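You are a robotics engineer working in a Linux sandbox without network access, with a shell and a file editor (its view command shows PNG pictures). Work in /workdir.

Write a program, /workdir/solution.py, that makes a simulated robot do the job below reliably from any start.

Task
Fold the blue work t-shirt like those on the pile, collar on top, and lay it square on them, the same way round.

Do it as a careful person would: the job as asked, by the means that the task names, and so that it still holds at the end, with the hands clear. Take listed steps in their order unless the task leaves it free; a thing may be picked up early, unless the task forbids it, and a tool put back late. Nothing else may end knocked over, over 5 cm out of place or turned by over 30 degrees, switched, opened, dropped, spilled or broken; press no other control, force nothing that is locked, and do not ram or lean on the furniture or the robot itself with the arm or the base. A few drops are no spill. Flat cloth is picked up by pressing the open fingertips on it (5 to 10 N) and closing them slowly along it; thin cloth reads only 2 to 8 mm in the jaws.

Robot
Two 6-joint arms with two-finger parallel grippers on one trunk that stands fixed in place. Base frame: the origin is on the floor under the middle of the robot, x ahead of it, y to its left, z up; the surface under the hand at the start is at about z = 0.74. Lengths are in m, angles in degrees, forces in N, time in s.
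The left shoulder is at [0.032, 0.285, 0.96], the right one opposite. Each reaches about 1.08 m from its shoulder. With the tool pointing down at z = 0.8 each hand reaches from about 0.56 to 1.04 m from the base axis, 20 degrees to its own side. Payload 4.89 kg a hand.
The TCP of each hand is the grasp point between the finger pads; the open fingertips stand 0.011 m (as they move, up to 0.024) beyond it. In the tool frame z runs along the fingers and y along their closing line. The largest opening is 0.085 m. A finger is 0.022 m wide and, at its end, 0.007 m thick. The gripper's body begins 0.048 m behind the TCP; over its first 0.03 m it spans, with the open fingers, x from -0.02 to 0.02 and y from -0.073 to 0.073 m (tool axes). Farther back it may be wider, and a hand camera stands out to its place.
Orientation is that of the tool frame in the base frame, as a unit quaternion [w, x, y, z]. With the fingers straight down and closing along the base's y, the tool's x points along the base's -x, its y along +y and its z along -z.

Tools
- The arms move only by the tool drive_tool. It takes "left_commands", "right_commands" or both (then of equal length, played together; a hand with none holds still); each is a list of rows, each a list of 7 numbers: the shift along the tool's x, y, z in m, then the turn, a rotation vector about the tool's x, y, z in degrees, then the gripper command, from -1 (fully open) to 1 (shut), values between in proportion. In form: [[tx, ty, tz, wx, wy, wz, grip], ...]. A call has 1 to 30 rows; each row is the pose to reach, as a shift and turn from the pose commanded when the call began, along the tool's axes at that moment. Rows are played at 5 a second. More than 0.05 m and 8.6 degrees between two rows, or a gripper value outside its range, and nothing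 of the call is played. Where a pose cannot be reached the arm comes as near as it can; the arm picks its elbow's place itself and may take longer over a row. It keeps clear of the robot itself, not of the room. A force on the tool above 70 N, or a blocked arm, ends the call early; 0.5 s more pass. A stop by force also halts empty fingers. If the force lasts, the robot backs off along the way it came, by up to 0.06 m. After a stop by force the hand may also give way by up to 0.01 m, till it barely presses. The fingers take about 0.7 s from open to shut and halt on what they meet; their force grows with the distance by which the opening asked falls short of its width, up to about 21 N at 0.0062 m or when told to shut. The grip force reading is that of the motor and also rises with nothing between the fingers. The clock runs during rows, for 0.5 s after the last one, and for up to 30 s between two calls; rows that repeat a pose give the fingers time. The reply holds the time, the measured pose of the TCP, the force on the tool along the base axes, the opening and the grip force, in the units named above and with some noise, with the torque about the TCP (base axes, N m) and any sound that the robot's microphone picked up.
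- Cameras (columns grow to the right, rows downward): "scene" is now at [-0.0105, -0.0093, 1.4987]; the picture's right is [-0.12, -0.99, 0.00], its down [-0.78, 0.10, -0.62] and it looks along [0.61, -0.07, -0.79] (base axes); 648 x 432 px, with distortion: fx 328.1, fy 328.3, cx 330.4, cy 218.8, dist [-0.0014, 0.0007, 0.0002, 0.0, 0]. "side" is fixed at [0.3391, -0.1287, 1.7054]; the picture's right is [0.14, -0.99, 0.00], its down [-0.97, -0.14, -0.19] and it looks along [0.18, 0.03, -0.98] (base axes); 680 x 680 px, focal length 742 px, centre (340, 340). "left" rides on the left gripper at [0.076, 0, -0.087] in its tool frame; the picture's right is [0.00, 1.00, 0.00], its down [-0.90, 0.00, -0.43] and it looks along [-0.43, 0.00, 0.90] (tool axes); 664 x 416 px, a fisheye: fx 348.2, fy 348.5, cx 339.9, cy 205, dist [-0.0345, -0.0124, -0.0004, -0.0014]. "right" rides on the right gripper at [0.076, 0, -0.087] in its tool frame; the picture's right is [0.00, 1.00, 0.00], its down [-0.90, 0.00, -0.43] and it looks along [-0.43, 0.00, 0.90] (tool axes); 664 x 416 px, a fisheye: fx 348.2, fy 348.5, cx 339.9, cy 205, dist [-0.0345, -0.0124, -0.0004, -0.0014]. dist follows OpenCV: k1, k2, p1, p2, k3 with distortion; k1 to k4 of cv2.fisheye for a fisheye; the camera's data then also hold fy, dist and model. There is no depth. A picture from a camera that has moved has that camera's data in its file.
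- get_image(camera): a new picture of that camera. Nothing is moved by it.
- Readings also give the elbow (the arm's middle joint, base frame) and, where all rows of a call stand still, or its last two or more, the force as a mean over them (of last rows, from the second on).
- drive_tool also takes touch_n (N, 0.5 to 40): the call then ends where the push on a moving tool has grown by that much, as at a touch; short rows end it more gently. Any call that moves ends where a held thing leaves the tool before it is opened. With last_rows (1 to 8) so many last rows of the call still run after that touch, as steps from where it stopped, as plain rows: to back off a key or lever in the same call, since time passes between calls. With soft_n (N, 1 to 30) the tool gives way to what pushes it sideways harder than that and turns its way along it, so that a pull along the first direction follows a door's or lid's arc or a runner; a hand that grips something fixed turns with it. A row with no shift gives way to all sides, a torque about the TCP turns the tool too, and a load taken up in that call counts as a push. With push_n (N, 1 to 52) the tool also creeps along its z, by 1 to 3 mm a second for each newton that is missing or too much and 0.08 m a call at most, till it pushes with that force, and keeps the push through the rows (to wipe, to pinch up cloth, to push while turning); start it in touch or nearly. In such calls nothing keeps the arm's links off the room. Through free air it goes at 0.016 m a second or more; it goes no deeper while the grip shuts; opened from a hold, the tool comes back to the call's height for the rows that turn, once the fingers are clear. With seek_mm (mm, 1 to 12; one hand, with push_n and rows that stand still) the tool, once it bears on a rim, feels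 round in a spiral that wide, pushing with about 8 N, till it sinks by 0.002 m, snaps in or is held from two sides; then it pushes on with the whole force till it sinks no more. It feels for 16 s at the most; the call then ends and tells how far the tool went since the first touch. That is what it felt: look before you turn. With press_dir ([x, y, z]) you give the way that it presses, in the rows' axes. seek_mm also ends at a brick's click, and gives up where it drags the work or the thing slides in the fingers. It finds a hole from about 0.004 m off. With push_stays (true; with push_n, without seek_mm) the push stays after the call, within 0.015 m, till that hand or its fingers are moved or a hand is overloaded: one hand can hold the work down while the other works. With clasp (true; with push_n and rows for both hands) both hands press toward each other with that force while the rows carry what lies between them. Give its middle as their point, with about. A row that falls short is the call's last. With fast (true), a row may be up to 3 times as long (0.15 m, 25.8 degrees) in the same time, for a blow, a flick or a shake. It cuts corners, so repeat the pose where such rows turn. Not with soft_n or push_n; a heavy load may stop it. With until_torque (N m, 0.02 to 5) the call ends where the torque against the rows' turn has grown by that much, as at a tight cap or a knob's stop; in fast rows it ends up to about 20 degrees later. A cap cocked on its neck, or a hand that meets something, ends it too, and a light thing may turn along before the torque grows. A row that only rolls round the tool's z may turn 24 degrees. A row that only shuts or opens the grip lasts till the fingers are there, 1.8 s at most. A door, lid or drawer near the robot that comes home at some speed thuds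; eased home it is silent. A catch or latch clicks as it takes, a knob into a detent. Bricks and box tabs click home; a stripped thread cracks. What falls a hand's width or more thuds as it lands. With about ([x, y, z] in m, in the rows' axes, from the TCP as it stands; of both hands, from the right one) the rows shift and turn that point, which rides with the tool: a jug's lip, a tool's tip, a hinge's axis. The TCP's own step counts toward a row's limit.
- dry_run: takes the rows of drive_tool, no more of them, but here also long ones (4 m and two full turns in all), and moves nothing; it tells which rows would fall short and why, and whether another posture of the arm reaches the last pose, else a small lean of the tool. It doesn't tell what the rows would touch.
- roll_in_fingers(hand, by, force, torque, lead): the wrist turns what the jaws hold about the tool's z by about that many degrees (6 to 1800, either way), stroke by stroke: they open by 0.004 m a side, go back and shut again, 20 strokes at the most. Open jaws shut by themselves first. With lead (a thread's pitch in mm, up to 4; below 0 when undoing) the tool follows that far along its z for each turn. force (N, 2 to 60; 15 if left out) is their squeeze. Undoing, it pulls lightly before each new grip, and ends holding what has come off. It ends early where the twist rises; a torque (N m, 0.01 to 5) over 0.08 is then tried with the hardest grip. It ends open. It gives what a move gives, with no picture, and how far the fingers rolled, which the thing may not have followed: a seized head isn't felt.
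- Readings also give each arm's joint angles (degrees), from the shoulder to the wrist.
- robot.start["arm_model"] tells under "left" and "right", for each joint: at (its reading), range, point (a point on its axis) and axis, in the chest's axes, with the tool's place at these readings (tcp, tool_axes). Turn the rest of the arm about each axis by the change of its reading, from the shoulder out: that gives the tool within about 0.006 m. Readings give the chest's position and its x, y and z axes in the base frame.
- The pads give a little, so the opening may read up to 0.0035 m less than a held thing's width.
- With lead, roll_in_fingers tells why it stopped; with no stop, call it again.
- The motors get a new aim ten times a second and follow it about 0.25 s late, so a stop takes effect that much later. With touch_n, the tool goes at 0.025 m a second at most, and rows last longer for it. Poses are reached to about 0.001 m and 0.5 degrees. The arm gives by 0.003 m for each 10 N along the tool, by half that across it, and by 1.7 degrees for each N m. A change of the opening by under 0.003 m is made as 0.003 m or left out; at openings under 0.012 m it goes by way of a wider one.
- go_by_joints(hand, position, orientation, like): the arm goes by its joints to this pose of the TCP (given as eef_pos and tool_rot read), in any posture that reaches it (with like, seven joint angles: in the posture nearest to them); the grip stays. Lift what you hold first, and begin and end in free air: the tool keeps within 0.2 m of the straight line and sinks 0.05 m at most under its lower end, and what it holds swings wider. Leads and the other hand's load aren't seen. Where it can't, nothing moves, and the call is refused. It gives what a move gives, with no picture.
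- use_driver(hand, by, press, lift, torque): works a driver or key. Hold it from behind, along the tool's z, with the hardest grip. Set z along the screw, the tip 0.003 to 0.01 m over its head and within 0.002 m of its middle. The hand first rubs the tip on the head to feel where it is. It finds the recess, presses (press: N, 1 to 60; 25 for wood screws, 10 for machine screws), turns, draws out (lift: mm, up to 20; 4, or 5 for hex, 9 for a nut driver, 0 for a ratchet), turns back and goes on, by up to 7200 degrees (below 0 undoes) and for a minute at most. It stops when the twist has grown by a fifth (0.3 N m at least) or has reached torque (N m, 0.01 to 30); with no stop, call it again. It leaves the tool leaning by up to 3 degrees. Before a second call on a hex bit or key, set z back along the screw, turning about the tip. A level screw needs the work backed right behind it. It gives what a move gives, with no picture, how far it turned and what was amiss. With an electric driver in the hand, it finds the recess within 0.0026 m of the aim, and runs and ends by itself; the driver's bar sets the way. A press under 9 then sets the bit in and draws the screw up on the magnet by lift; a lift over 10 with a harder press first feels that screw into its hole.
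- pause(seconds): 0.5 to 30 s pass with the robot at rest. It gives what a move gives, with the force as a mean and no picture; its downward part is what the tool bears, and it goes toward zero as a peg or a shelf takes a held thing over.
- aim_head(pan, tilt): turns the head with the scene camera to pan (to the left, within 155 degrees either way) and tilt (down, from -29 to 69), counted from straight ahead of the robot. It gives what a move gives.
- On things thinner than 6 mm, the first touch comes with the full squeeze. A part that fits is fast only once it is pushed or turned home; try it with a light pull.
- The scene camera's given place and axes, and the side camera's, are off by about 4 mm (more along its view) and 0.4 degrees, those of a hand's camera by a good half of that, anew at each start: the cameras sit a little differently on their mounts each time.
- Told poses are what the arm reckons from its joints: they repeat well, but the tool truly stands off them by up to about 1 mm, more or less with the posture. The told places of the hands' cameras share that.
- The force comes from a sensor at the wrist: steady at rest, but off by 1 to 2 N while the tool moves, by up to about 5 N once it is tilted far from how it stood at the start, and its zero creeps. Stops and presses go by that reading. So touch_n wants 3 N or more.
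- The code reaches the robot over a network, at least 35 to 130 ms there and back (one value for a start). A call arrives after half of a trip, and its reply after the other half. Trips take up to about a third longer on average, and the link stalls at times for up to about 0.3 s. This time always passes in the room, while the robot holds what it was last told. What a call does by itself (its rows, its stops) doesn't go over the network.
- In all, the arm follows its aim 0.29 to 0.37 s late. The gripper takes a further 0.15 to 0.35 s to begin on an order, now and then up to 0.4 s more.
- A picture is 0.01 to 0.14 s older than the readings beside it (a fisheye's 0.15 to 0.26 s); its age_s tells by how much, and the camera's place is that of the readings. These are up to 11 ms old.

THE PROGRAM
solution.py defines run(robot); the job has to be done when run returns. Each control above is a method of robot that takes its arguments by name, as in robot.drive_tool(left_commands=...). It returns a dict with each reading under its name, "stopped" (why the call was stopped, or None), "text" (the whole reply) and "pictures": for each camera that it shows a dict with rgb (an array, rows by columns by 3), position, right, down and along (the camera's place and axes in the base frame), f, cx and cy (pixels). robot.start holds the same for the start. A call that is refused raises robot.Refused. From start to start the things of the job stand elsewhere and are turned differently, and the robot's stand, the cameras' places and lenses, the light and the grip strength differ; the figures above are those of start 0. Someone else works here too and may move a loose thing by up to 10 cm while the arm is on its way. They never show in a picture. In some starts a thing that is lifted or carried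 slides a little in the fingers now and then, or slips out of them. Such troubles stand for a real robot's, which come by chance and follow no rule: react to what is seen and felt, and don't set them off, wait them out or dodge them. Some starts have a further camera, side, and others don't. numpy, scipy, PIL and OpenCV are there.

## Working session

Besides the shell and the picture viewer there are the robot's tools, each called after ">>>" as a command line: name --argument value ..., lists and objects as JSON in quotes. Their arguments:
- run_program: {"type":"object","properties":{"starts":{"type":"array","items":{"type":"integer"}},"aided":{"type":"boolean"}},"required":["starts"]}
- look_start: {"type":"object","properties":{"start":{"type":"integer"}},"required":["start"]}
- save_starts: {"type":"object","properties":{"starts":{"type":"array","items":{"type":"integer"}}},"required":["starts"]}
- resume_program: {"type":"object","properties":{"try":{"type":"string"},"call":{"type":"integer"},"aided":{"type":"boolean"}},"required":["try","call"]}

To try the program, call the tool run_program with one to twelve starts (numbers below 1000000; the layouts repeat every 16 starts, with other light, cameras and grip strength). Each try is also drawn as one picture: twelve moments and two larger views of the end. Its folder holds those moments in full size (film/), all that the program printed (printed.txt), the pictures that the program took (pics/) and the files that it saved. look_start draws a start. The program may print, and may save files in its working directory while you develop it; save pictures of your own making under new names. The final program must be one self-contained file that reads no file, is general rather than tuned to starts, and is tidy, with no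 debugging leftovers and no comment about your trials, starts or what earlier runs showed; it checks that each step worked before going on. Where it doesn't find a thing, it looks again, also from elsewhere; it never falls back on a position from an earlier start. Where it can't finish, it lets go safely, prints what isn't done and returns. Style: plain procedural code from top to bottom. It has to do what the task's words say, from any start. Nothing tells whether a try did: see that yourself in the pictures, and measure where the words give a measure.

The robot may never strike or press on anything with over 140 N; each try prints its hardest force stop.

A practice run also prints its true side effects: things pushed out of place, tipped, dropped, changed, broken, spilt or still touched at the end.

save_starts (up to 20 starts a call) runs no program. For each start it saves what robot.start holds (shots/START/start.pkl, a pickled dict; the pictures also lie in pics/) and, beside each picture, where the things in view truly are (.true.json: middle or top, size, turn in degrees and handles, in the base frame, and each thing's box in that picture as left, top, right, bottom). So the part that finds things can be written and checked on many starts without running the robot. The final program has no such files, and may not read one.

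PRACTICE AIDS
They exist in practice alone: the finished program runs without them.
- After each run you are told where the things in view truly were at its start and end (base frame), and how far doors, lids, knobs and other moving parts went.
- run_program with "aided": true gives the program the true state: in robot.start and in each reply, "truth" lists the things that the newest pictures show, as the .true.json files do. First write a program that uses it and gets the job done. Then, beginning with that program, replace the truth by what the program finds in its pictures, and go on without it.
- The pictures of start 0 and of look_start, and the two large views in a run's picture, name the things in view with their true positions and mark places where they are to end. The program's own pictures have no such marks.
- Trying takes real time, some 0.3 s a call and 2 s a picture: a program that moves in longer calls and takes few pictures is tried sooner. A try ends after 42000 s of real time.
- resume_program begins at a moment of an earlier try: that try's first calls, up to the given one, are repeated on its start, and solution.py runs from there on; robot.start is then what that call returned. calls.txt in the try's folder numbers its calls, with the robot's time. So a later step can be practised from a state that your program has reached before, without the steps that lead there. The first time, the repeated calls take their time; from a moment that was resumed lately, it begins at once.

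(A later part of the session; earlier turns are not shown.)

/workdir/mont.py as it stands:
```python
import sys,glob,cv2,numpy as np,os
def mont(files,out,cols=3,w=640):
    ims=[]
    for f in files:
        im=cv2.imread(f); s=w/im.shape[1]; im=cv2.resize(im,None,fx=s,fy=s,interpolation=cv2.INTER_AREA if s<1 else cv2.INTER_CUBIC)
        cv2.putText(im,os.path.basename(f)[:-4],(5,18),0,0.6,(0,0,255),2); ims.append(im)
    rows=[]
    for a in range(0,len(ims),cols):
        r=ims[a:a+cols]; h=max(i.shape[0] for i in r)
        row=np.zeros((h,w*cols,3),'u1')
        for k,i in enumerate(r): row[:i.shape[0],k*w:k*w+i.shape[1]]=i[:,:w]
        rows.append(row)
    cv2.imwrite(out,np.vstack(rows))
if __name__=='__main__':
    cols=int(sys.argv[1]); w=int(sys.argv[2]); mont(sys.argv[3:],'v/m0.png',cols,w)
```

>>> run_program --starts '[29,23,19,17,25]' --aided true

```text
start 29: the program ran to its end; ended at 241 s after 152 calls; force stops 0; side effects: none; picture: runs/024_start29/film.png
truly, at the start (base frame, m): blue work t-shirt middle [0.548, -0.001, 0.781], its own corners (two of the hem, then the upper outer ends) [[0.407, 0.019, 0.742], [0.545, 0.017, 0.741], [0.477, -0.091, 0.743], [0.466, 0.065, 0.741]], the middle of its top edge [0.688, 0.015, 0.749], 13% lying open; folded blue work t-shirt middle [0.592, -0.432, 0.769], turned -77.0 degrees; folded blue work t-shirt middle [0.604, -0.42, 0.749], turned -79.0 degrees
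truly, at the end (base frame, m): blue work t-shirt middle [0.563, -0.446, 0.793], its own corners (two of the hem, then the upper outer ends) [[0.699, -0.359, 0.785], [0.727, -0.447, 0.785], [0.571, -0.408, 0.792], [0.606, -0.482, 0.802]], the middle of its top edge [0.74, -0.403, 0.781], 27% lying open; folded blue work t-shirt middle [0.592, -0.432, 0.769], turned -77.0 degrees; folded blue work t-shirt middle [0.604, -0.42, 0.749], turned -79.0 degrees
The shirt lies folded on the pile.

start 23: the program ran to its end; ended at 369 s after 206 calls; force stops 0; side effects: none; picture: runs/024_start23/film.png
truly, at the start (base frame, m): blue work t-shirt middle [0.563, -0.425, 0.781], its own corners (two of the hem, then the upper outer ends) [[0.421, -0.411, 0.742], [0.559, -0.407, 0.741], [0.495, -0.518, 0.743], [0.478, -0.362, 0.741]], the middle of its top edge [0.701, -0.404, 0.749], 13% lying open; folded blue work t-shirt middle [0.562, -0.878, 0.769], turned -107.0 degrees; folded blue work t-shirt middle [0.576, -0.87, 0.749], turned -110.0 degrees
truly, at the end (base frame, m): blue work t-shirt middle [0.549, -0.898, 0.792], its own corners (two of the hem, then the upper outer ends) [[0.681, -0.91, 0.789], [0.666, -0.999, 0.787], [0.584, -0.869, 0.793], [0.586, -0.964, 0.793]], the middle of its top edge [0.726, -0.954, 0.781], 29% lying open
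Trouble: the collar does not lie over that of the shirt below
Not done: the shirt does not lie neatly folded on the pile.

start 19: the program ran to its end; ended at 334 s after 278 calls; force stops 0; side effects: work tee on the floor; picture: runs/024_start19/film.png
truly, at the start (base frame, m): blue work t-shirt middle [0.806, 0.2, 0.781], its own corners (two of the hem, then the upper outer ends) [[0.672, 0.247, 0.742], [0.807, 0.218, 0.741], [0.718, 0.125, 0.743], [0.739, 0.28, 0.741]], the middle of its top edge [0.946, 0.186, 0.749], 13% lying open
truly, at the end (base frame, m): blue work t-shirt middle [0.496, -0.109, 0.016], its own corners (two of the hem, then the upper outer ends) [[0.46, -0.354, 0.01], [0.451, -0.274, 0.002], [0.492, -0.098, 0.001], [0.481, -0.024, 0.051]], the middle of its top edge [0.411, 0.073, 0.017], 32% lying open; folded blue work t-shirt middle [0.772, -0.384, 0.769], turned -92.0 degrees
Trouble: the shirt did not come to lie open
Trouble: the shirt is not in sight
Trouble: the shirt is not in sight
Trouble: the shirt is not in sight
Trouble: the shirt is not in sight
Trouble: the shirt is not in sight
Trouble: the shirt is not in sight
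Trouble: the shirt is not in sight
Trouble: the shirt is not in sight
Trouble: the shirt is not in sight
Trouble: the shirt is not in sight
Trouble: the shirt is not in sight
Trouble: the shirt is not in sight
Trouble: the shirt is not in sight
Trouble: the shirt is not in sight
Trouble: the shirt is not in sight
Trouble: the shirt is not in sight
Trouble: the shirt is not in sight
Trouble: the shirt is not in sight
Trouble: the shirt is not in sight
Trouble: the shirt is not in sight
Trouble: the shirt is not in sight
Trouble: the shirt is not in sight
Trouble: the shirt is not in sight
Not done: the shirt does not lie neatly folded on the pile.

start 17: the program ran to its end; ended at 226 s after 138 calls; force stops 0; side effects: none; picture: runs/024_start17/film.png
truly, at the start (base frame, m): blue work t-shirt middle [0.53, 0.131, 0.781], its own corners (two of the hem, then the upper outer ends) [[0.387, 0.139, 0.742], [0.525, 0.149, 0.741], [0.466, 0.035, 0.743], [0.443, 0.19, 0.741]], the middle of its top edge [0.667, 0.158, 0.749], 13% lying open; folded blue work t-shirt middle [0.465, -0.241, 0.769], turned -71.0 degrees; folded blue work t-shirt middle [0.476, -0.235, 0.749], turned -74.0 degrees
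truly, at the end (base frame, m): blue work t-shirt middle [0.416, -0.219, 0.798], its own corners (two of the hem, then the upper outer ends) [[0.501, -0.102, 0.781], [0.32, -0.094, 0.772], [0.436, -0.258, 0.78], [0.408, -0.155, 0.78]], the middle of its top edge [0.616, -0.194, 0.781], 28% lying open; folded blue work t-shirt middle [0.465, -0.241, 0.769], turned -71.0 degrees; folded blue work t-shirt middle [0.476, -0.235, 0.749], turned -74.0 degrees
Trouble: the shirt does not lie square on the pile
Not done: the shirt does not lie neatly folded on the pile.

start 25: the program ran to its end; ended at 372 s after 210 calls; force stops 0; side effects: none; picture: runs/024_start25/film.png
truly, at the start (base frame, m): blue work t-shirt middle [0.567, -0.054, 0.781], its own corners (two of the hem, then the upper outer ends) [[0.425, -0.042, 0.742], [0.564, -0.036, 0.741], [0.501, -0.148, 0.743], [0.482, 0.007, 0.741]], the middle of its top edge [0.706, -0.03, 0.749], 13% lying open; folded blue work t-shirt middle [0.607, -0.563, 0.769], turned -104.0 degrees; folded blue work t-shirt middle [0.622, -0.558, 0.749], turned -107.0 degrees
truly, at the end (base frame, m): blue work t-shirt middle [0.694, 0.005, 0.78], its own corners (two of the hem, then the upper outer ends) [[0.637, -0.005, 0.843], [0.624, -0.069, 0.764], [0.727, -0.04, 0.75], [0.644, -0.109, 0.748]], the middle of its top edge [0.696, 0.117, 0.744], 14% lying open; folded blue work t-shirt middle [0.607, -0.563, 0.769], turned -104.0 degrees; folded blue work t-shirt middle [0.622, -0.558, 0.749], turned -107.0 degrees
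Trouble: the shirt could not be opened up
Not done: the shirt does not lie neatly folded on the pile.
```

```bash
cd /workdir; for k in 29 23 17; do echo == $k; sed -n '/^strip \[/,$p' runs/024_start$k/log.txt | grep -v "pic \|truth left" | uniq | cut -c1-190; done | head -150; python3 mont.py 3 600 $(for k in 29 23 17; do ls runs/024_start$k/d*collar.png | tail -1; done) $(for k in 29 23 17; do ls runs/024_start$k/d*pile.png | tail -1; done) runs/024_start{29,23,17}/d*head_end.png
```

```text
== 29
strip [0.624, 0.518, -90.552] length 0.688 width 0.28
halves [0.129, 0.134, 0.139, 0.143, 0.144]
t=167.9 n=8 real=1 | l [0.646 0.366 1.01 ] F[0.0, -0.1, 0.4] w=0.0847 | r [ 0.426 -0.47   1.141] F[0.0, -0.4, 0.1] w=0.0851
   truth right [[0.657, -0.161, 0.748], [0.576, -0.164, 0.772], [0.672, 0.344, 0.758], [0.564, 0.376, 0.746]] [0.625, 0.499, 0.742] 0.52 0.786
pile seen [0.593, -0.433, 13.171] 0.265 [([0.592, -0.432, 0.769], 13.0), ([0.604, -0.42, 0.749], 11.0)]
pile goal [0.593, -0.433, 13.171]
t=169.9 n=3 real=1 | l [0.646 0.366 1.01 ] F[0.1, 0.0, 0.7] w=0.0847 | r [ 0.428 -0.472  1.14 ] F[-0.2, -0.5, 0.3] w=0.0851
   truth right [[0.657, -0.161, 0.748], [0.576, -0.164, 0.772], [0.672, 0.344, 0.758], [0.564, 0.376, 0.746]] [0.625, 0.499, 0.742] 0.52 0.786
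t=172.6 n=9 real=1 | l [ 0.724 -0.172  0.881] F[-0.3, 0.1, -0.2] w=0.0449 | r [ 0.506 -0.169  0.884] F[-0.5, -0.3, 0.7] w=0.0451
   truth right [[0.657, -0.161, 0.748], [0.576, -0.164, 0.772], [0.672, 0.344, 0.758], [0.564, 0.376, 0.746]] [0.625, 0.499, 0.742] 0.52 0.786
target left [0.724, -0.171] [0.01, 1.0] 0 -> [0.725, -0.165] [0.01, 1.0]
target right [0.513, -0.169] [0.01, 1.0] 0 -> [0.513, -0.175] [0.01, 1.0]
t=174.5 n=5 real=10 | l [ 0.725 -0.147  0.767] F[-1.4, 0.5, 7.5] w=0.0299 | r [ 0.506 -0.157  0.767] F[-0.2, -0.5, 4.3] w=0.0304
t=176.2 n=5 real=22 | l [ 0.725 -0.134  0.768] F[-0.1, -3.3, 12.3] w=0.0044 | r [ 0.505 -0.142  0.767] F[-0.9, -1.6, 5.6] w=0.0024
hem pull 0.188 left [ 0.   -0.01 -1.  ] -1 right [ 0.34 -0.   -0.94] -1
t=182.2 n=24 real=122 | l [0.734 0.163 0.844] F[-0.2, -0.7, -0.5] w=0.0035 | r [0.512 0.153 0.847] F[0.1, -0.5, -0.2] w=0.0024
   truth right [[0.672, 0.117, 0.82], [0.568, 0.158, 0.818], [0.681, 0.177, 0.757], [0.572, 0.209, 0.746]] [0.634, 0.334, 0.742] 0.32 0.837
shoulders [0.746, 0.333] [0.525, 0.329] guess [0.622, 0.314]
t=184.6 n=7 real=39 | l [0.749 0.245 0.81 ] F[1.0, -3.4, -1.1] w=0.0035 | r [0.529 0.246 0.808] F[-0.2, -0.5, 0.3] w=0.0024
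   truth right [[0.69, 0.202, 0.785], [0.578, 0.266, 0.78], [0.682, 0.179, 0.75], [0.572, 0.209, 0.745]] [0.635, 0.334, 0.742] 0.29 0.808
shoulders [0.741, 0.335] [0.525, 0.328] guess [0.635, 0.331]
t=187.5 n=10 real=34 | l [0.743 0.301 0.767] F[0.4, -0.8, 2.5] w=0.0739 | r [0.528 0.303 0.764] F[0.9, -0.4, 2.4] w=0.0748
   truth right [[0.682, 0.248, 0.789], [0.581, 0.281, 0.753], [0.682, 0.18, 0.751], [0.573, 0.212, 0.745]] [0.637, 0.335, 0.742] 0.28 0.791
t=188.8 n=2 real=14 | l [0.743 0.3   0.763] F[0.5, -3.0, 10.4] w=0.0752 | r [0.527 0.303 0.761] F[2.0, -1.4, 9.2] w=0.0757
t=192.6 n=5 real=58 | l [0.748 0.265 0.771] F[2.7, -1.3, 14.6] w=0.004 | r [0.527 0.267 0.77 ] F[-0.2, -1.2, 15.1] w=0.0068
last grip [0.633, 0.266] 0.213 0.277
t=200.0 n=30 real=98 | l [ 0.439 -0.281  1.101] F[-0.3, 1.9, -0.9] w=0.0033 | r [ 0.432 -0.508  1.102] F[0.1, -0.3, -1.0] w=0.0059
t=201.9 n=6 real=42 | l [ 0.374 -0.362  1.11 ] F[-0.8, 0.9, -0.8] w=0.0033 | r [ 0.427 -0.585  1.111] F[0.1, -0.3, -0.8] w=0.0059
t=206.9 n=20 real=128 | l [ 0.662 -0.296  0.819] F[-3.0, 1.5, 3.4] w=0.0035 | r [ 0.717 -0.518  0.822] F[-1.0, -0.6, 0.9] w=0.0064
   truth right [[0.698, -0.358, 0.784], [0.717, -0.457, 0.808], [0.568, -0.409, 0.791], [0.601, -0.484, 0.802]] [0.662, -0.434, 0.803] 0.25 0.826
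sweep 0.065 left [-0.1  -0.38 -0.92] [ 0.06 -0.34 -0.94] right [-0.17 -0.03 -0.98] [-0.17 -0.03 -0.98]
t=210.4 n=13 real=49 | l [ 0.738 -0.279  0.868] F[-0.7, 2.0, 0.4] w=0.0348 | r [ 0.796 -0.5    0.873] F[-0.3, -0.4, -0.2] w=0.0352
t=213.9 n=13 real=2 | l [0.419 0.62  1.046] F[0.7, 0.4, -0.1] w=0.0449 | r [ 0.797 -0.5    0.874] F[0.0, -0.5, -0.3] w=0.0352
t=216.7 n=10 real=2 | l [0.419 0.621 1.047] F[-0.7, -0.4, -0.6] w=0.0449 | r [ 0.69 -0.41  0.94] F[0.0, -0.1, 0.3] w=0.0851
   truth right [[0.703, -0.363, 0.782], [0.728, -0.449, 0.789], [0.57, -0.408, 0.791], [0.605, -0.484, 0.802]] [0.732, -0.409, 0.781] 0.27 0.823
collar [-0.007, 0.15] 0.8519371
t=218.5 n=2 real=1 | l [0.419 0.621 1.046] F[0.1, 0.0, -0.3] w=0.0449 | r [ 0.711 -0.412  0.872] F[0.2, 0.0, -0.2] w=0.0803
t=219.6 n=2 real=6 | l [0.419 0.621 1.047] F[-0.5, -0.4, 0.5] w=0.0449 | r [ 0.712 -0.412  0.807] F[0.5, -0.5, 0.6] w=0.0803
   >> stopped in row 9 (right hand): the force on the tool changed by as much as was asked; the commanded pose now lies on the row's line, as far along as the tool got
t=221.9 n=10 real=32 | l [0.419 0.621 1.047] F[-0.6, -0.3, 0.6] w=0.0449 | r [ 0.712 -0.412  0.796] F[0.0, -0.2, 2.2] w=0.0803
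t=223.2 n=3 real=20 | l [0.419 0.621 1.047] F[-0.6, -0.2, 0.5] w=0.0449 | r [ 0.733 -0.404  0.796] F[-0.5, -0.8, 0.5] w=0.0803
t=224.3 n=2 real=11 | l [0.42  0.62  1.047] F[0.5, 0.0, 0.0] w=0.0449 | r [ 0.733 -0.404  0.872] F[0.3, -0.3, -0.2] w=0.0803
t=225.8 n=4 real=1 | l [0.419 0.621 1.047] F[0.0, 0.7, -0.1] w=0.0449 | r [ 0.69 -0.41  0.94] F[0.0, -0.5, 0.1] w=0.0851
   truth right [[0.699, -0.359, 0.784], [0.727, -0.447, 0.786], [0.571, -0.408, 0.792], [0.606, -0.482, 0.802]] [0.739, -0.403, 0.781] 0.27 0.823
collar [-0.003, 0.154] 0.6690258
t=227.7 n=2 real=1 | l [0.419 0.621 1.046] F[0.2, -0.3, -0.1] w=0.0449 | r [ 0.714 -0.407  0.872] F[-0.3, -0.5, 0.3] w=0.0803
t=228.8 n=2 real=4 | l [0.419 0.621 1.047] F[-0.1, -0.4, 0.5] w=0.0449 | r [ 0.714 -0.407  0.807] F[0.0, -0.2, 0.4] w=0.0803
   >> stopped in row 8 (right hand): the force on the tool changed by as much as was asked; the commanded pose now lies on the row's line, as far along as the tool got
t=231.0 n=10 real=22 | l [0.419 0.621 1.047] F[-0.3, -0.3, 0.6] w=0.0449 | r [ 0.714 -0.407  0.797] F[-0.2, 0.1, 2.2] w=0.0803
t=232.3 n=3 real=15 | l [0.419 0.621 1.047] F[0.1, -0.7, 0.1] w=0.0449 | r [ 0.733 -0.402  0.796] F[-0.3, -0.2, -0.1] w=0.0803
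t=233.4 n=2 real=8 | l [0.42  0.621 1.047] F[0.6, -0.8, 0.2] w=0.0449 | r [ 0.733 -0.402  0.872] F[-0.2, -0.4, -0.2] w=0.0803
t=234.9 n=4 real=1 | l [0.42  0.62  1.047] F[-0.2, -0.7, -0.3] w=0.0449 | r [ 0.69 -0.41  0.94] F[-0.1, -0.5, 0.3] w=0.0851
   truth right [[0.699, -0.359, 0.785], [0.727, -0.447, 0.785], [0.571, -0.408, 0.792], [0.606, -0.482, 0.802]] [0.74, -0.403, 0.781] 0.27 0.823
collar [-0.003, 0.154] 0.6351483
t=237.2 n=7 real=1 | l [0.42  0.621 1.046] F[0.3, -0.3, -0.5] w=0.0449 | r [ 0.428 -0.472  1.14 ] F[-0.3, -0.7, 0.3] w=0.0851
   truth right [[0.699, -0.359, 0.785], [0.727, -0.447, 0.785], [0.571, -0.408, 0.792], [0.606, -0.482, 0.802]] [0.74, -0.403, 0.781] 0.27 0.823
stack [-0.154, -0.194] [0.136, 0.156] print 753 1042 [-0.012, -0.088] [0.0, -0.076]
t=239.2 n=3 real=1 | l [0.42 0.62 1.05] F[0.0, -0.7, 0.0] w=0.0449 | r [ 0.42 -0.4   1.05] F[0.0, -0.4, 0.5] w=0.0451
   truth scene [[0.699, -0.359, 0.785], [0.727, -0.447, 0.785], [0.571, -0.408, 0.792], [0.606, -0.482, 0.802]] [0.74, -0.403, 0.781] 0.27 0.823
== 23
strip [0.615, 0.35, -89.668] length 0.686 width 0.28
halves [0.132, 0.137, 0.14, 0.142, 0.143]
t=268.4 n=10 real=1 | l [0.627 0.198 1.01 ] F[0.6, -0.1, -0.7] w=0.0853 | r [ 0.389 -0.829  1.141] F[-0.3, 0.4, -0.2] w=0.0848
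   truth right [[0.643, -0.323, 0.747], [0.559, -0.334, 0.761], [0.666, 0.184, 0.764], [0.554, 0.215, 0.745]] [0.619, 0.331, 0.742] 0.54 0.773
pile seen [0.562, -0.884, -17.38] 0.266 [([0.562, -0.878, 0.769], -17.0), ([0.576, -0.87, 0.749], -20.0)]
pile goal [0.562, -0.514, 5.0]
t=272.6 n=8 real=2 | l [0.627 0.198 1.01 ] F[0.7, 1.0, 0.0] w=0.0853 | r [ 0.506 -1.064  0.872] F[-0.6, 0.8, 0.0] w=0.08
t=278.1 n=24 real=6 | l [0.626 0.198 1.01 ] F[0.3, 0.3, -0.3] w=0.0853 | r [ 0.576 -0.669  0.757] F[-1.1, -1.9, 0.2] w=0.08
t=279.8 n=5 real=1 | l [0.626 0.199 1.01 ] F[0.8, 0.2, -0.5] w=0.0853 | r [ 0.579 -0.708  0.912] F[-0.2, 0.4, -1.0] w=0.08
t=283.3 n=9 real=2 | l [0.627 0.199 1.01 ] F[0.3, 0.0, 0.3] w=0.0853 | r [ 0.393 -0.529  1.14 ] F[-0.4, 0.3, -0.6] w=0.0853
   truth right [[0.643, -0.323, 0.747], [0.559, -0.334, 0.761], [0.666, 0.184, 0.764], [0.554, 0.215, 0.745]] [0.619, 0.331, 0.742] 0.54 0.773
pile seen [0.563, -0.52, 7.726] 0.259 [([0.56, -0.514, 0.769], 8.0), ([0.575, -0.509, 0.749], 5.0)]
t=284.7 n=3 real=1 | l [0.626 0.199 1.01 ] F[0.1, 0.0, 0.3] w=0.0853 | r [ 0.394 -0.543  1.14 ] F[-0.8, 0.9, -0.4] w=0.0853
   truth right [[0.643, -0.323, 0.747], [0.559, -0.334, 0.761], [0.666, 0.184, 0.764], [0.554, 0.215, 0.745]] [0.619, 0.331, 0.742] 0.54 0.773
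no grasp {'left': (array([ 0.72788273, -0.33524351]), array([-0.00579928,  0.99998318]), 0), 'right': (array([ 0.51148274, -0.33649849]), array([-0.00579928,  0.99998318]), 0)}
t=287.7 n=10 real=2 | l [ 0.718 -0.332  0.884] F[0.6, 1.1, 0.1] w=0.0452 | r [ 0.496 -0.335  0.884] F[-1.7, -0.5, -0.5] w=0.0452
   truth right [[0.643, -0.323, 0.747], [0.559, -0.334, 0.761], [0.666, 0.184, 0.764], [0.554, 0.215, 0.745]] [0.619, 0.331, 0.742] 0.54 0.773
target left [0.728, -0.335] [-0.006, 1.0] 0 -> [0.728, -0.331] [-0.006, 1.0]
target right [0.511, -0.336] [-0.006, 1.0] 0 -> [0.512, -0.341] [-0.006, 1.0]
t=289.9 n=6 real=10 | l [ 0.722 -0.309  0.769] F[-0.6, 0.7, 6.0] w=0.0304 | r [ 0.504 -0.324  0.768] F[-2.0, -0.3, 7.6] w=0.0304
t=292.4 n=5 real=33 | l [ 0.72  -0.296  0.77 ] F[1.0, -2.1, 8.6] w=0.0036 | r [ 0.502 -0.308  0.768] F[-6.7, 1.3, 23.2] w=0.0032
hem pull 0.02 left [ 0.29 -0.18 -0.94] -30 right [ 0.35  0.   -0.94] 0
t=299.2 n=24 real=71 | l [0.731 0.162 0.845] F[0.2, -0.4, -0.6] w=0.002 | r [0.503 0.152 0.842] F[-0.6, 0.2, -0.3] w=0.0032
   truth right [[0.658, 0.145, 0.813], [0.559, 0.141, 0.824], [0.666, 0.183, 0.764], [0.554, 0.215, 0.745]] [0.619, 0.331, 0.742] 0.33 0.834
shoulders [0.728, 0.337] [0.505, 0.317] guess [0.615, 0.313]
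t=302.3 n=6 real=52 | l [0.734 0.242 0.81 ] F[1.6, -0.8, -0.9] w=0.002 | r [0.508 0.241 0.809] F[0.1, 0.2, 0.1] w=0.0032
   truth right [[0.657, 0.241, 0.792], [0.564, 0.237, 0.794], [0.666, 0.19, 0.758], [0.554, 0.215, 0.745]] [0.619, 0.331, 0.742] 0.29 0.8
shoulders [0.724, 0.339] [0.505, 0.319] guess [0.616, 0.327]
t=305.3 n=10 real=54 | l [0.728 0.301 0.766] F[1.2, -0.6, 0.5] w=0.0748 | r [0.507 0.3   0.764] F[0.0, 0.9, 2.7] w=0.0748
   truth right [[0.647, 0.269, 0.767], [0.554, 0.271, 0.78], [0.666, 0.195, 0.759], [0.553, 0.22, 0.745]] [0.619, 0.336, 0.742] 0.29 0.789
t=307.5 n=2 real=41 | l [0.728 0.3   0.762] F[-0.3, -0.2, 5.4] w=0.0752 | r [0.507 0.299 0.761] F[0.7, -1.3, 9.6] w=0.0768
t=311.3 n=5 real=82 | l [0.732 0.265 0.771] F[1.9, 0.5, 12.0] w=0.0076 | r [0.507 0.266 0.771] F[-1.4, 3.9, 19.0] w=0.0092
last grip [0.615, 0.266] 0.216 0.275
t=318.7 n=30 real=116 | l [ 0.46  -0.28   1.103] F[0.0, -0.4, 0.1] w=0.0068 | r [ 0.401 -0.504  1.102] F[0.4, 1.8, -1.2] w=0.0068
t=321.0 n=8 real=40 | l [ 0.354 -0.427  1.107] F[0.6, 0.2, -0.2] w=0.0068 | r [ 0.385 -0.658  1.11 ] F[-0.6, 1.4, -1.1] w=0.0068
t=326.5 n=21 real=136 | l [ 0.64  -0.385  0.819] F[-2.6, -1.1, 3.8] w=0.0072 | r [ 0.677 -0.617  0.821] F[-1.7, 1.2, 0.8] w=0.0072
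   truth right [[0.672, -0.464, 0.793], [0.695, -0.577, 0.796], [0.569, -0.479, 0.792], [0.6, -0.572, 0.793]] [0.638, -0.503, 0.814] 0.24 0.827
sweep 0.065 left [ 0.06 -0.5  -0.86] [ 0.21 -0.63 -0.75] right [-0.18 -0.02 -0.98] [-0.18 -0.02 -0.98]
t=330.1 n=13 real=72 | l [ 0.719 -0.371  0.866] F[0.0, 0.2, 1.4] w=0.0352 | r [ 0.759 -0.607  0.873] F[-0.1, 0.2, -0.6] w=0.0352
t=333.7 n=14 real=23 | l [0.421 0.621 1.046] F[1.1, 0.3, 0.0] w=0.0452 | r [ 0.759 -0.607  0.873] F[-0.5, 0.6, -0.1] w=0.0352
t=336.5 n=10 real=2 | l [0.421 0.621 1.047] F[0.0, -0.8, 0.8] w=0.0452 | r [ 0.663 -0.506  0.94 ] F[-1.0, 0.2, -0.5] w=0.0853
   truth right [[0.68, -0.473, 0.789], [0.704, -0.56, 0.787], [0.574, -0.478, 0.793], [0.617, -0.563, 0.793]] [0.738, -0.495, 0.781] 0.28 0.837
collar [0.003, 0.205] 0.6712953
TROUBLE the collar does not lie over that of the shirt below
t=337.8 n=2 real=1 | l [0.42  0.62  1.051] F[0.6, 0.2, -0.6] w=0.0452 | r [ 0.663 -0.506  0.94 ] F[-0.6, 0.2, -0.7] w=0.0853
t=340.5 n=9 real=2 | l [0.42  0.62  1.051] F[1.3, 0.0, 0.1] w=0.0452 | r [ 0.537 -0.324  0.877] F[-1.6, -0.9, -1.4] w=0.08
t=346.8 n=24 real=69 | l [0.42  0.62  1.051] F[0.5, 0.1, -0.1] w=0.0452 | r [ 0.61  -0.731  0.765] F[-0.8, 1.8, 4.6] w=0.0868
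t=348.5 n=5 real=18 | l [0.42  0.62  1.051] F[0.4, 0.0, 0.2] w=0.0452 | r [ 0.623 -0.69   0.915] F[-1.5, -0.3, -1.2] w=0.0792
t=351.3 n=10 real=2 | l [0.42  0.62  1.051] F[0.9, -0.7, 0.1] w=0.0452 | r [ 0.4   -0.833  1.14 ] F[-0.7, 0.7, -0.4] w=0.0853
   truth right [[0.681, -0.871, 0.789], [0.663, -0.96, 0.787], [0.585, -0.827, 0.793], [0.584, -0.923, 0.793]] [0.725, -0.917, 0.781] 0.28 0.835
pile seen [0.558, -0.855, -18.456] 0.306 [([0.558, -0.852, 0.769], -20.0), ([0.582, -0.823, 0.749], -21.0)]
t=352.5 n=2 real=1 | l [0.42 0.62 1.05] F[0.5, 0.4, 0.2] w=0.0452 | r [ 0.4   -0.833  1.139] F[-1.0, 0.6, -0.6] w=0.0853
t=355.2 n=9 real=1 | l [0.42 0.62 1.05] F[0.3, 0.4, 0.5] w=0.0452 | r [ 0.62  -0.667  0.875] F[-1.5, -1.0, -0.9] w=0.0804
t=358.4 n=12 real=33 | l [0.42  0.62  1.049] F[0.9, 0.6, -0.2] w=0.0452 | r [ 0.611 -0.728  0.766] F[-1.5, 5.2, 6.3] w=0.0816
   >> stopped in row 3 (right hand): the held thing left the tool; the commanded pose is now the measured one
t=359.5 n=5 real=3 | l [0.42 0.62 1.05] F[0.8, -0.4, 0.3] w=0.0452 | r [ 0.619 -0.699  0.811] F[-1.5, -0.6, -0.9] w=0.0804
t=360.8 n=3 real=1 | l [0.42 0.62 1.05] F[0.7, 0.4, 0.0] w=0.0452 | r [ 0.622 -0.691  0.917] F[-1.2, -0.5, -1.2] w=0.0804
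t=363.6 n=10 real=2 | l [0.42 0.62 1.05] F[1.3, -0.4, -0.7] w=0.0452 | r [ 0.401 -0.834  1.14 ] F[-0.6, 0.8, -0.6] w=0.0853
   truth right [[0.681, -0.91, 0.789], [0.666, -0.999, 0.787], [0.584, -0.869, 0.793], [0.586, -0.964, 0.793]] [0.726, -0.954, 0.781] 0.29 0.835
pile seen [0.557, -0.9, -17.144] 0.313 [([0.557, -0.895, 0.769], -18.0), ([0.581, -0.867, 0.749], -19.0)]
t=366.8 n=7 real=2 | l [0.42 0.62 1.05] F[0.6, 0.5, -0.1] w=0.0452 | r [ 0.419 -0.401  1.049] F[-0.7, 0.2, -0.3] w=0.0452
   truth scene [[0.681, -0.91, 0.789], [0.666, -0.999, 0.787], [0.584, -0.869, 0.793], [0.586, -0.964, 0.793]] [0.726, -0.954, 0.781] 0.29 0.835
== 17
strip [0.627, 0.719, -90.236] length 0.681 width 0.286
halves [0.134, 0.138, 0.143, 0.147, 0.149]
t=168.1 n=9 real=1 | l [0.645 0.574 1.01 ] F[-0.3, 0.4, 0.7] w=0.0848 | r [ 0.302 -0.291  1.139] F[0.0, 0.3, -0.4] w=0.0853
   truth right [[0.665, 0.048, 0.747], [0.534, 0.044, 0.762], [0.667, 0.529, 0.764], [0.578, 0.586, 0.745]] [0.629, 0.703, 0.742] 0.53 0.781
pile seen [0.469, -0.243, 18.016] 0.266 [([0.465, -0.241, 0.769], 19.0), ([0.476, -0.235, 0.749], 16.0)]
pile goal [0.469, -0.243, 18.016]
t=170.1 n=3 real=1 | l [0.645 0.574 1.01 ] F[0.0, 0.9, 0.4] w=0.0848 | r [ 0.307 -0.296  1.14 ] F[0.0, 0.8, -0.1] w=0.0853
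   truth right [[0.665, 0.048, 0.747], [0.534, 0.044, 0.762], [0.667, 0.529, 0.764], [0.578, 0.586, 0.745]] [0.629, 0.703, 0.742] 0.53 0.781
t=173.8 n=9 real=2 | l [0.742 0.038 0.884] F[-0.8, 0.4, -0.4] w=0.0448 | r [0.516 0.039 0.883] F[0.1, -0.1, -0.4] w=0.0451
   truth right [[0.665, 0.048, 0.747], [0.534, 0.044, 0.762], [0.667, 0.529, 0.764], [0.578, 0.586, 0.745]] [0.629, 0.703, 0.742] 0.53 0.781
target left [0.734, 0.037] [0.004, 1.0] 0 -> [0.734, 0.038] [0.004, 1.0]
target right [0.516, 0.038] [0.004, 1.0] 0 -> [0.516, 0.032] [0.004, 1.0]
t=175.7 n=5 real=10 | l [0.743 0.056 0.769] F[-2.4, -0.2, 9.0] w=0.03 | r [0.517 0.051 0.767] F[-1.8, -0.4, 9.6] w=0.0308
t=178.3 n=5 real=35 | l [0.744 0.07  0.77 ] F[-0.5, -2.5, 12.4] w=0.0032 | r [0.518 0.065 0.768] F[-1.1, -2.2, 18.0] w=0.0019
hem pull 0.368 left [-0.34 -0.   -0.94] -0 right [ 0. -0. -1.] -0
t=185.7 n=30 real=80 | l [0.743 0.181 0.842] F[-0.3, 0.2, 0.5] w=0.0024 | r [0.514 0.174 0.841] F[0.1, 0.5, -0.5] w=0.0016
   truth right [[0.667, 0.151, 0.82], [0.53, 0.176, 0.767], [0.68, 0.208, 0.764], [0.591, 0.265, 0.745]] [0.644, 0.384, 0.742] 0.35 0.826
shoulders [0.76, 0.396] [0.532, 0.375] guess [0.625, 0.334]
t=188.3 n=8 real=35 | l [0.759 0.298 0.809] F[-1.0, 0.1, -1.0] w=0.0027 | r [0.528 0.3   0.811] F[-0.5, 0.4, 0.7] w=0.0016
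   truth right [[0.689, 0.294, 0.801], [0.567, 0.269, 0.761], [0.682, 0.22, 0.751], [0.592, 0.267, 0.745]] [0.644, 0.384, 0.742] 0.29 0.801
shoulders [0.755, 0.392] [0.539, 0.374] guess [0.646, 0.386]
t=191.4 n=10 real=34 | l [0.756 0.353 0.763] F[0.1, 0.2, 1.3] w=0.0748 | r [0.533 0.353 0.765] F[-0.2, 0.8, 1.3] w=0.0748
   truth right [[0.688, 0.314, 0.776], [0.569, 0.271, 0.753], [0.682, 0.221, 0.751], [0.592, 0.267, 0.745]] [0.643, 0.384, 0.742] 0.29 0.79
t=192.7 n=2 real=14 | l [0.756 0.353 0.76 ] F[0.2, -0.1, 7.8] w=0.0756 | r [0.533 0.355 0.762] F[0.3, 0.1, 4.5] w=0.0753
t=196.0 n=5 real=50 | l [0.756 0.316 0.77 ] F[0.4, -1.5, 13.9] w=0.0073 | r [0.53  0.317 0.771] F[-0.2, 0.1, 4.7] w=0.0049
last grip [0.648, 0.317] 0.218 0.273
```

View /workdir/v/m0.png

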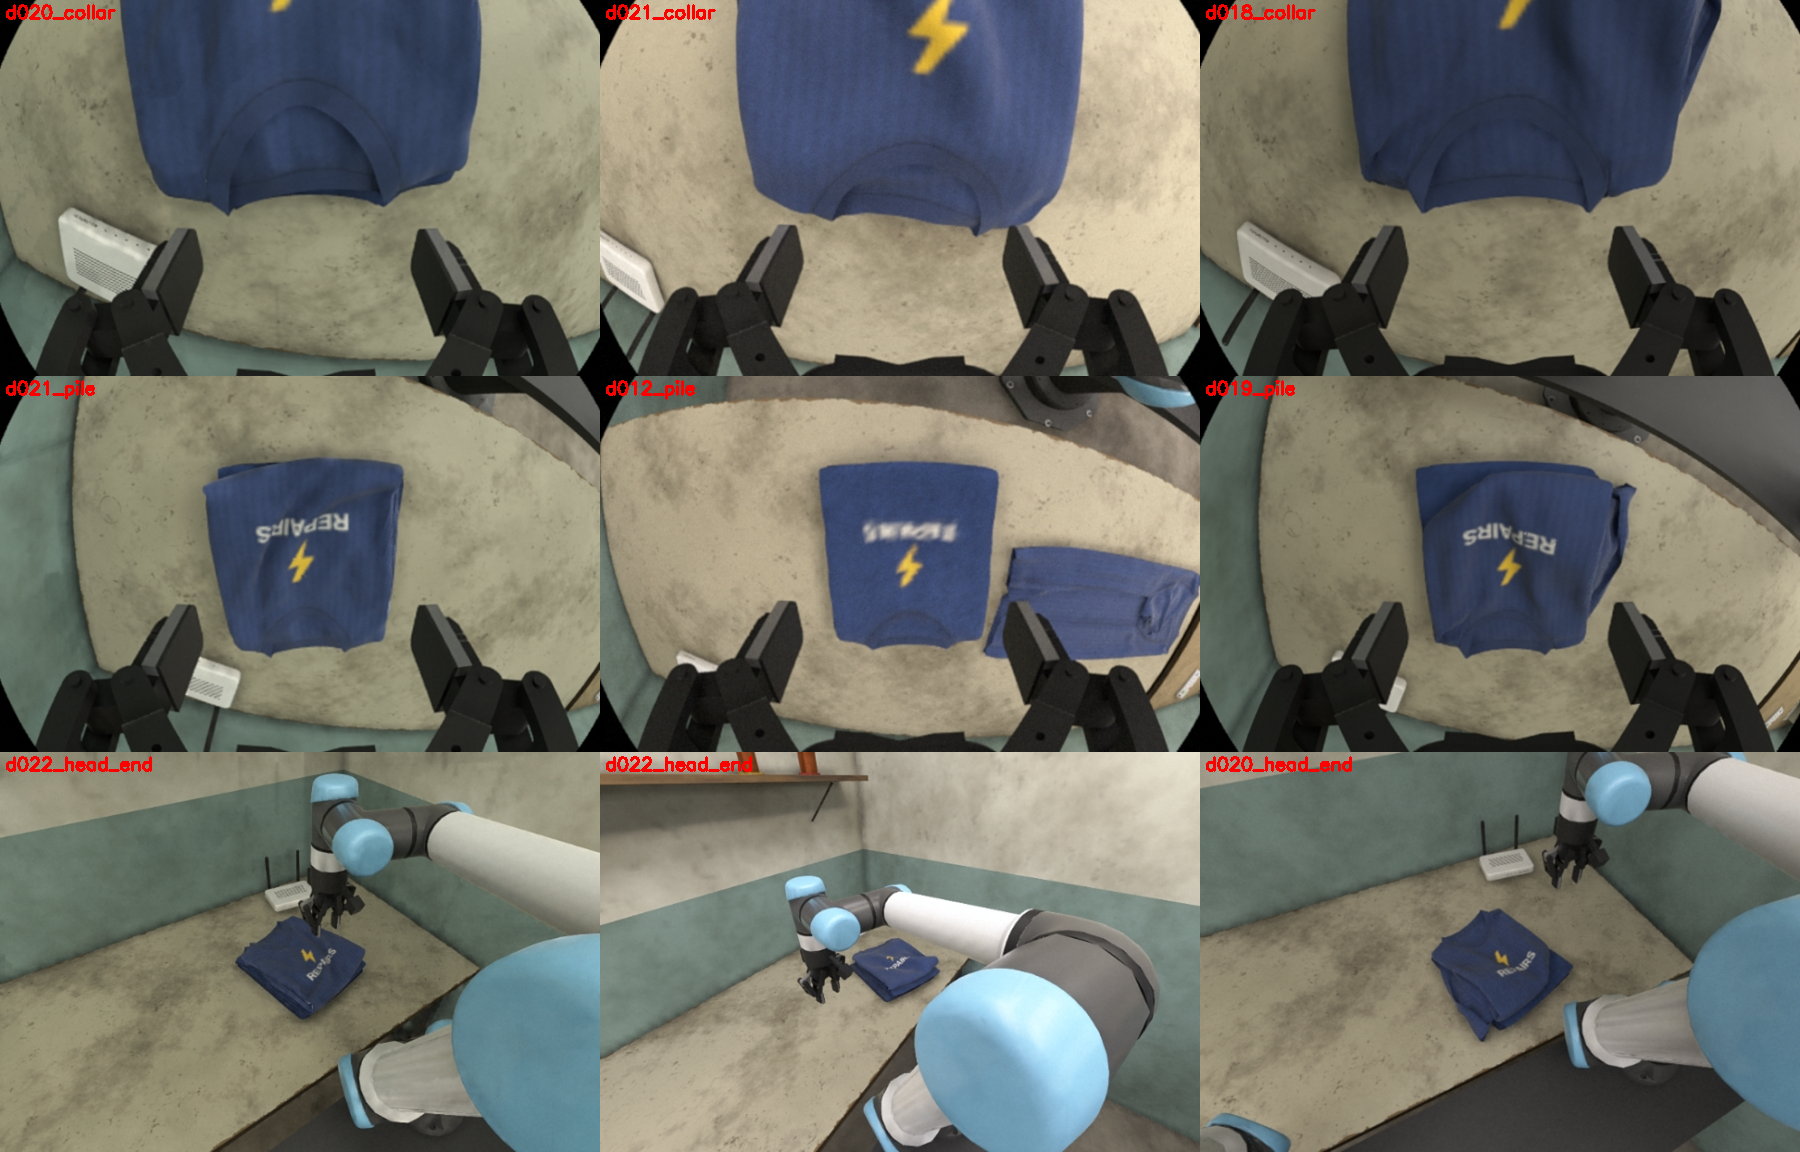

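```bash
cd /workdir && python3 mont.py 4 480 $(for k in 29 23 17; do R=runs/024_start$k; ls $R/d*left_look.png $R/d*right_look.png $R/d*_open.png $R/d*_down.png; done)
```

```text
(no output)
```

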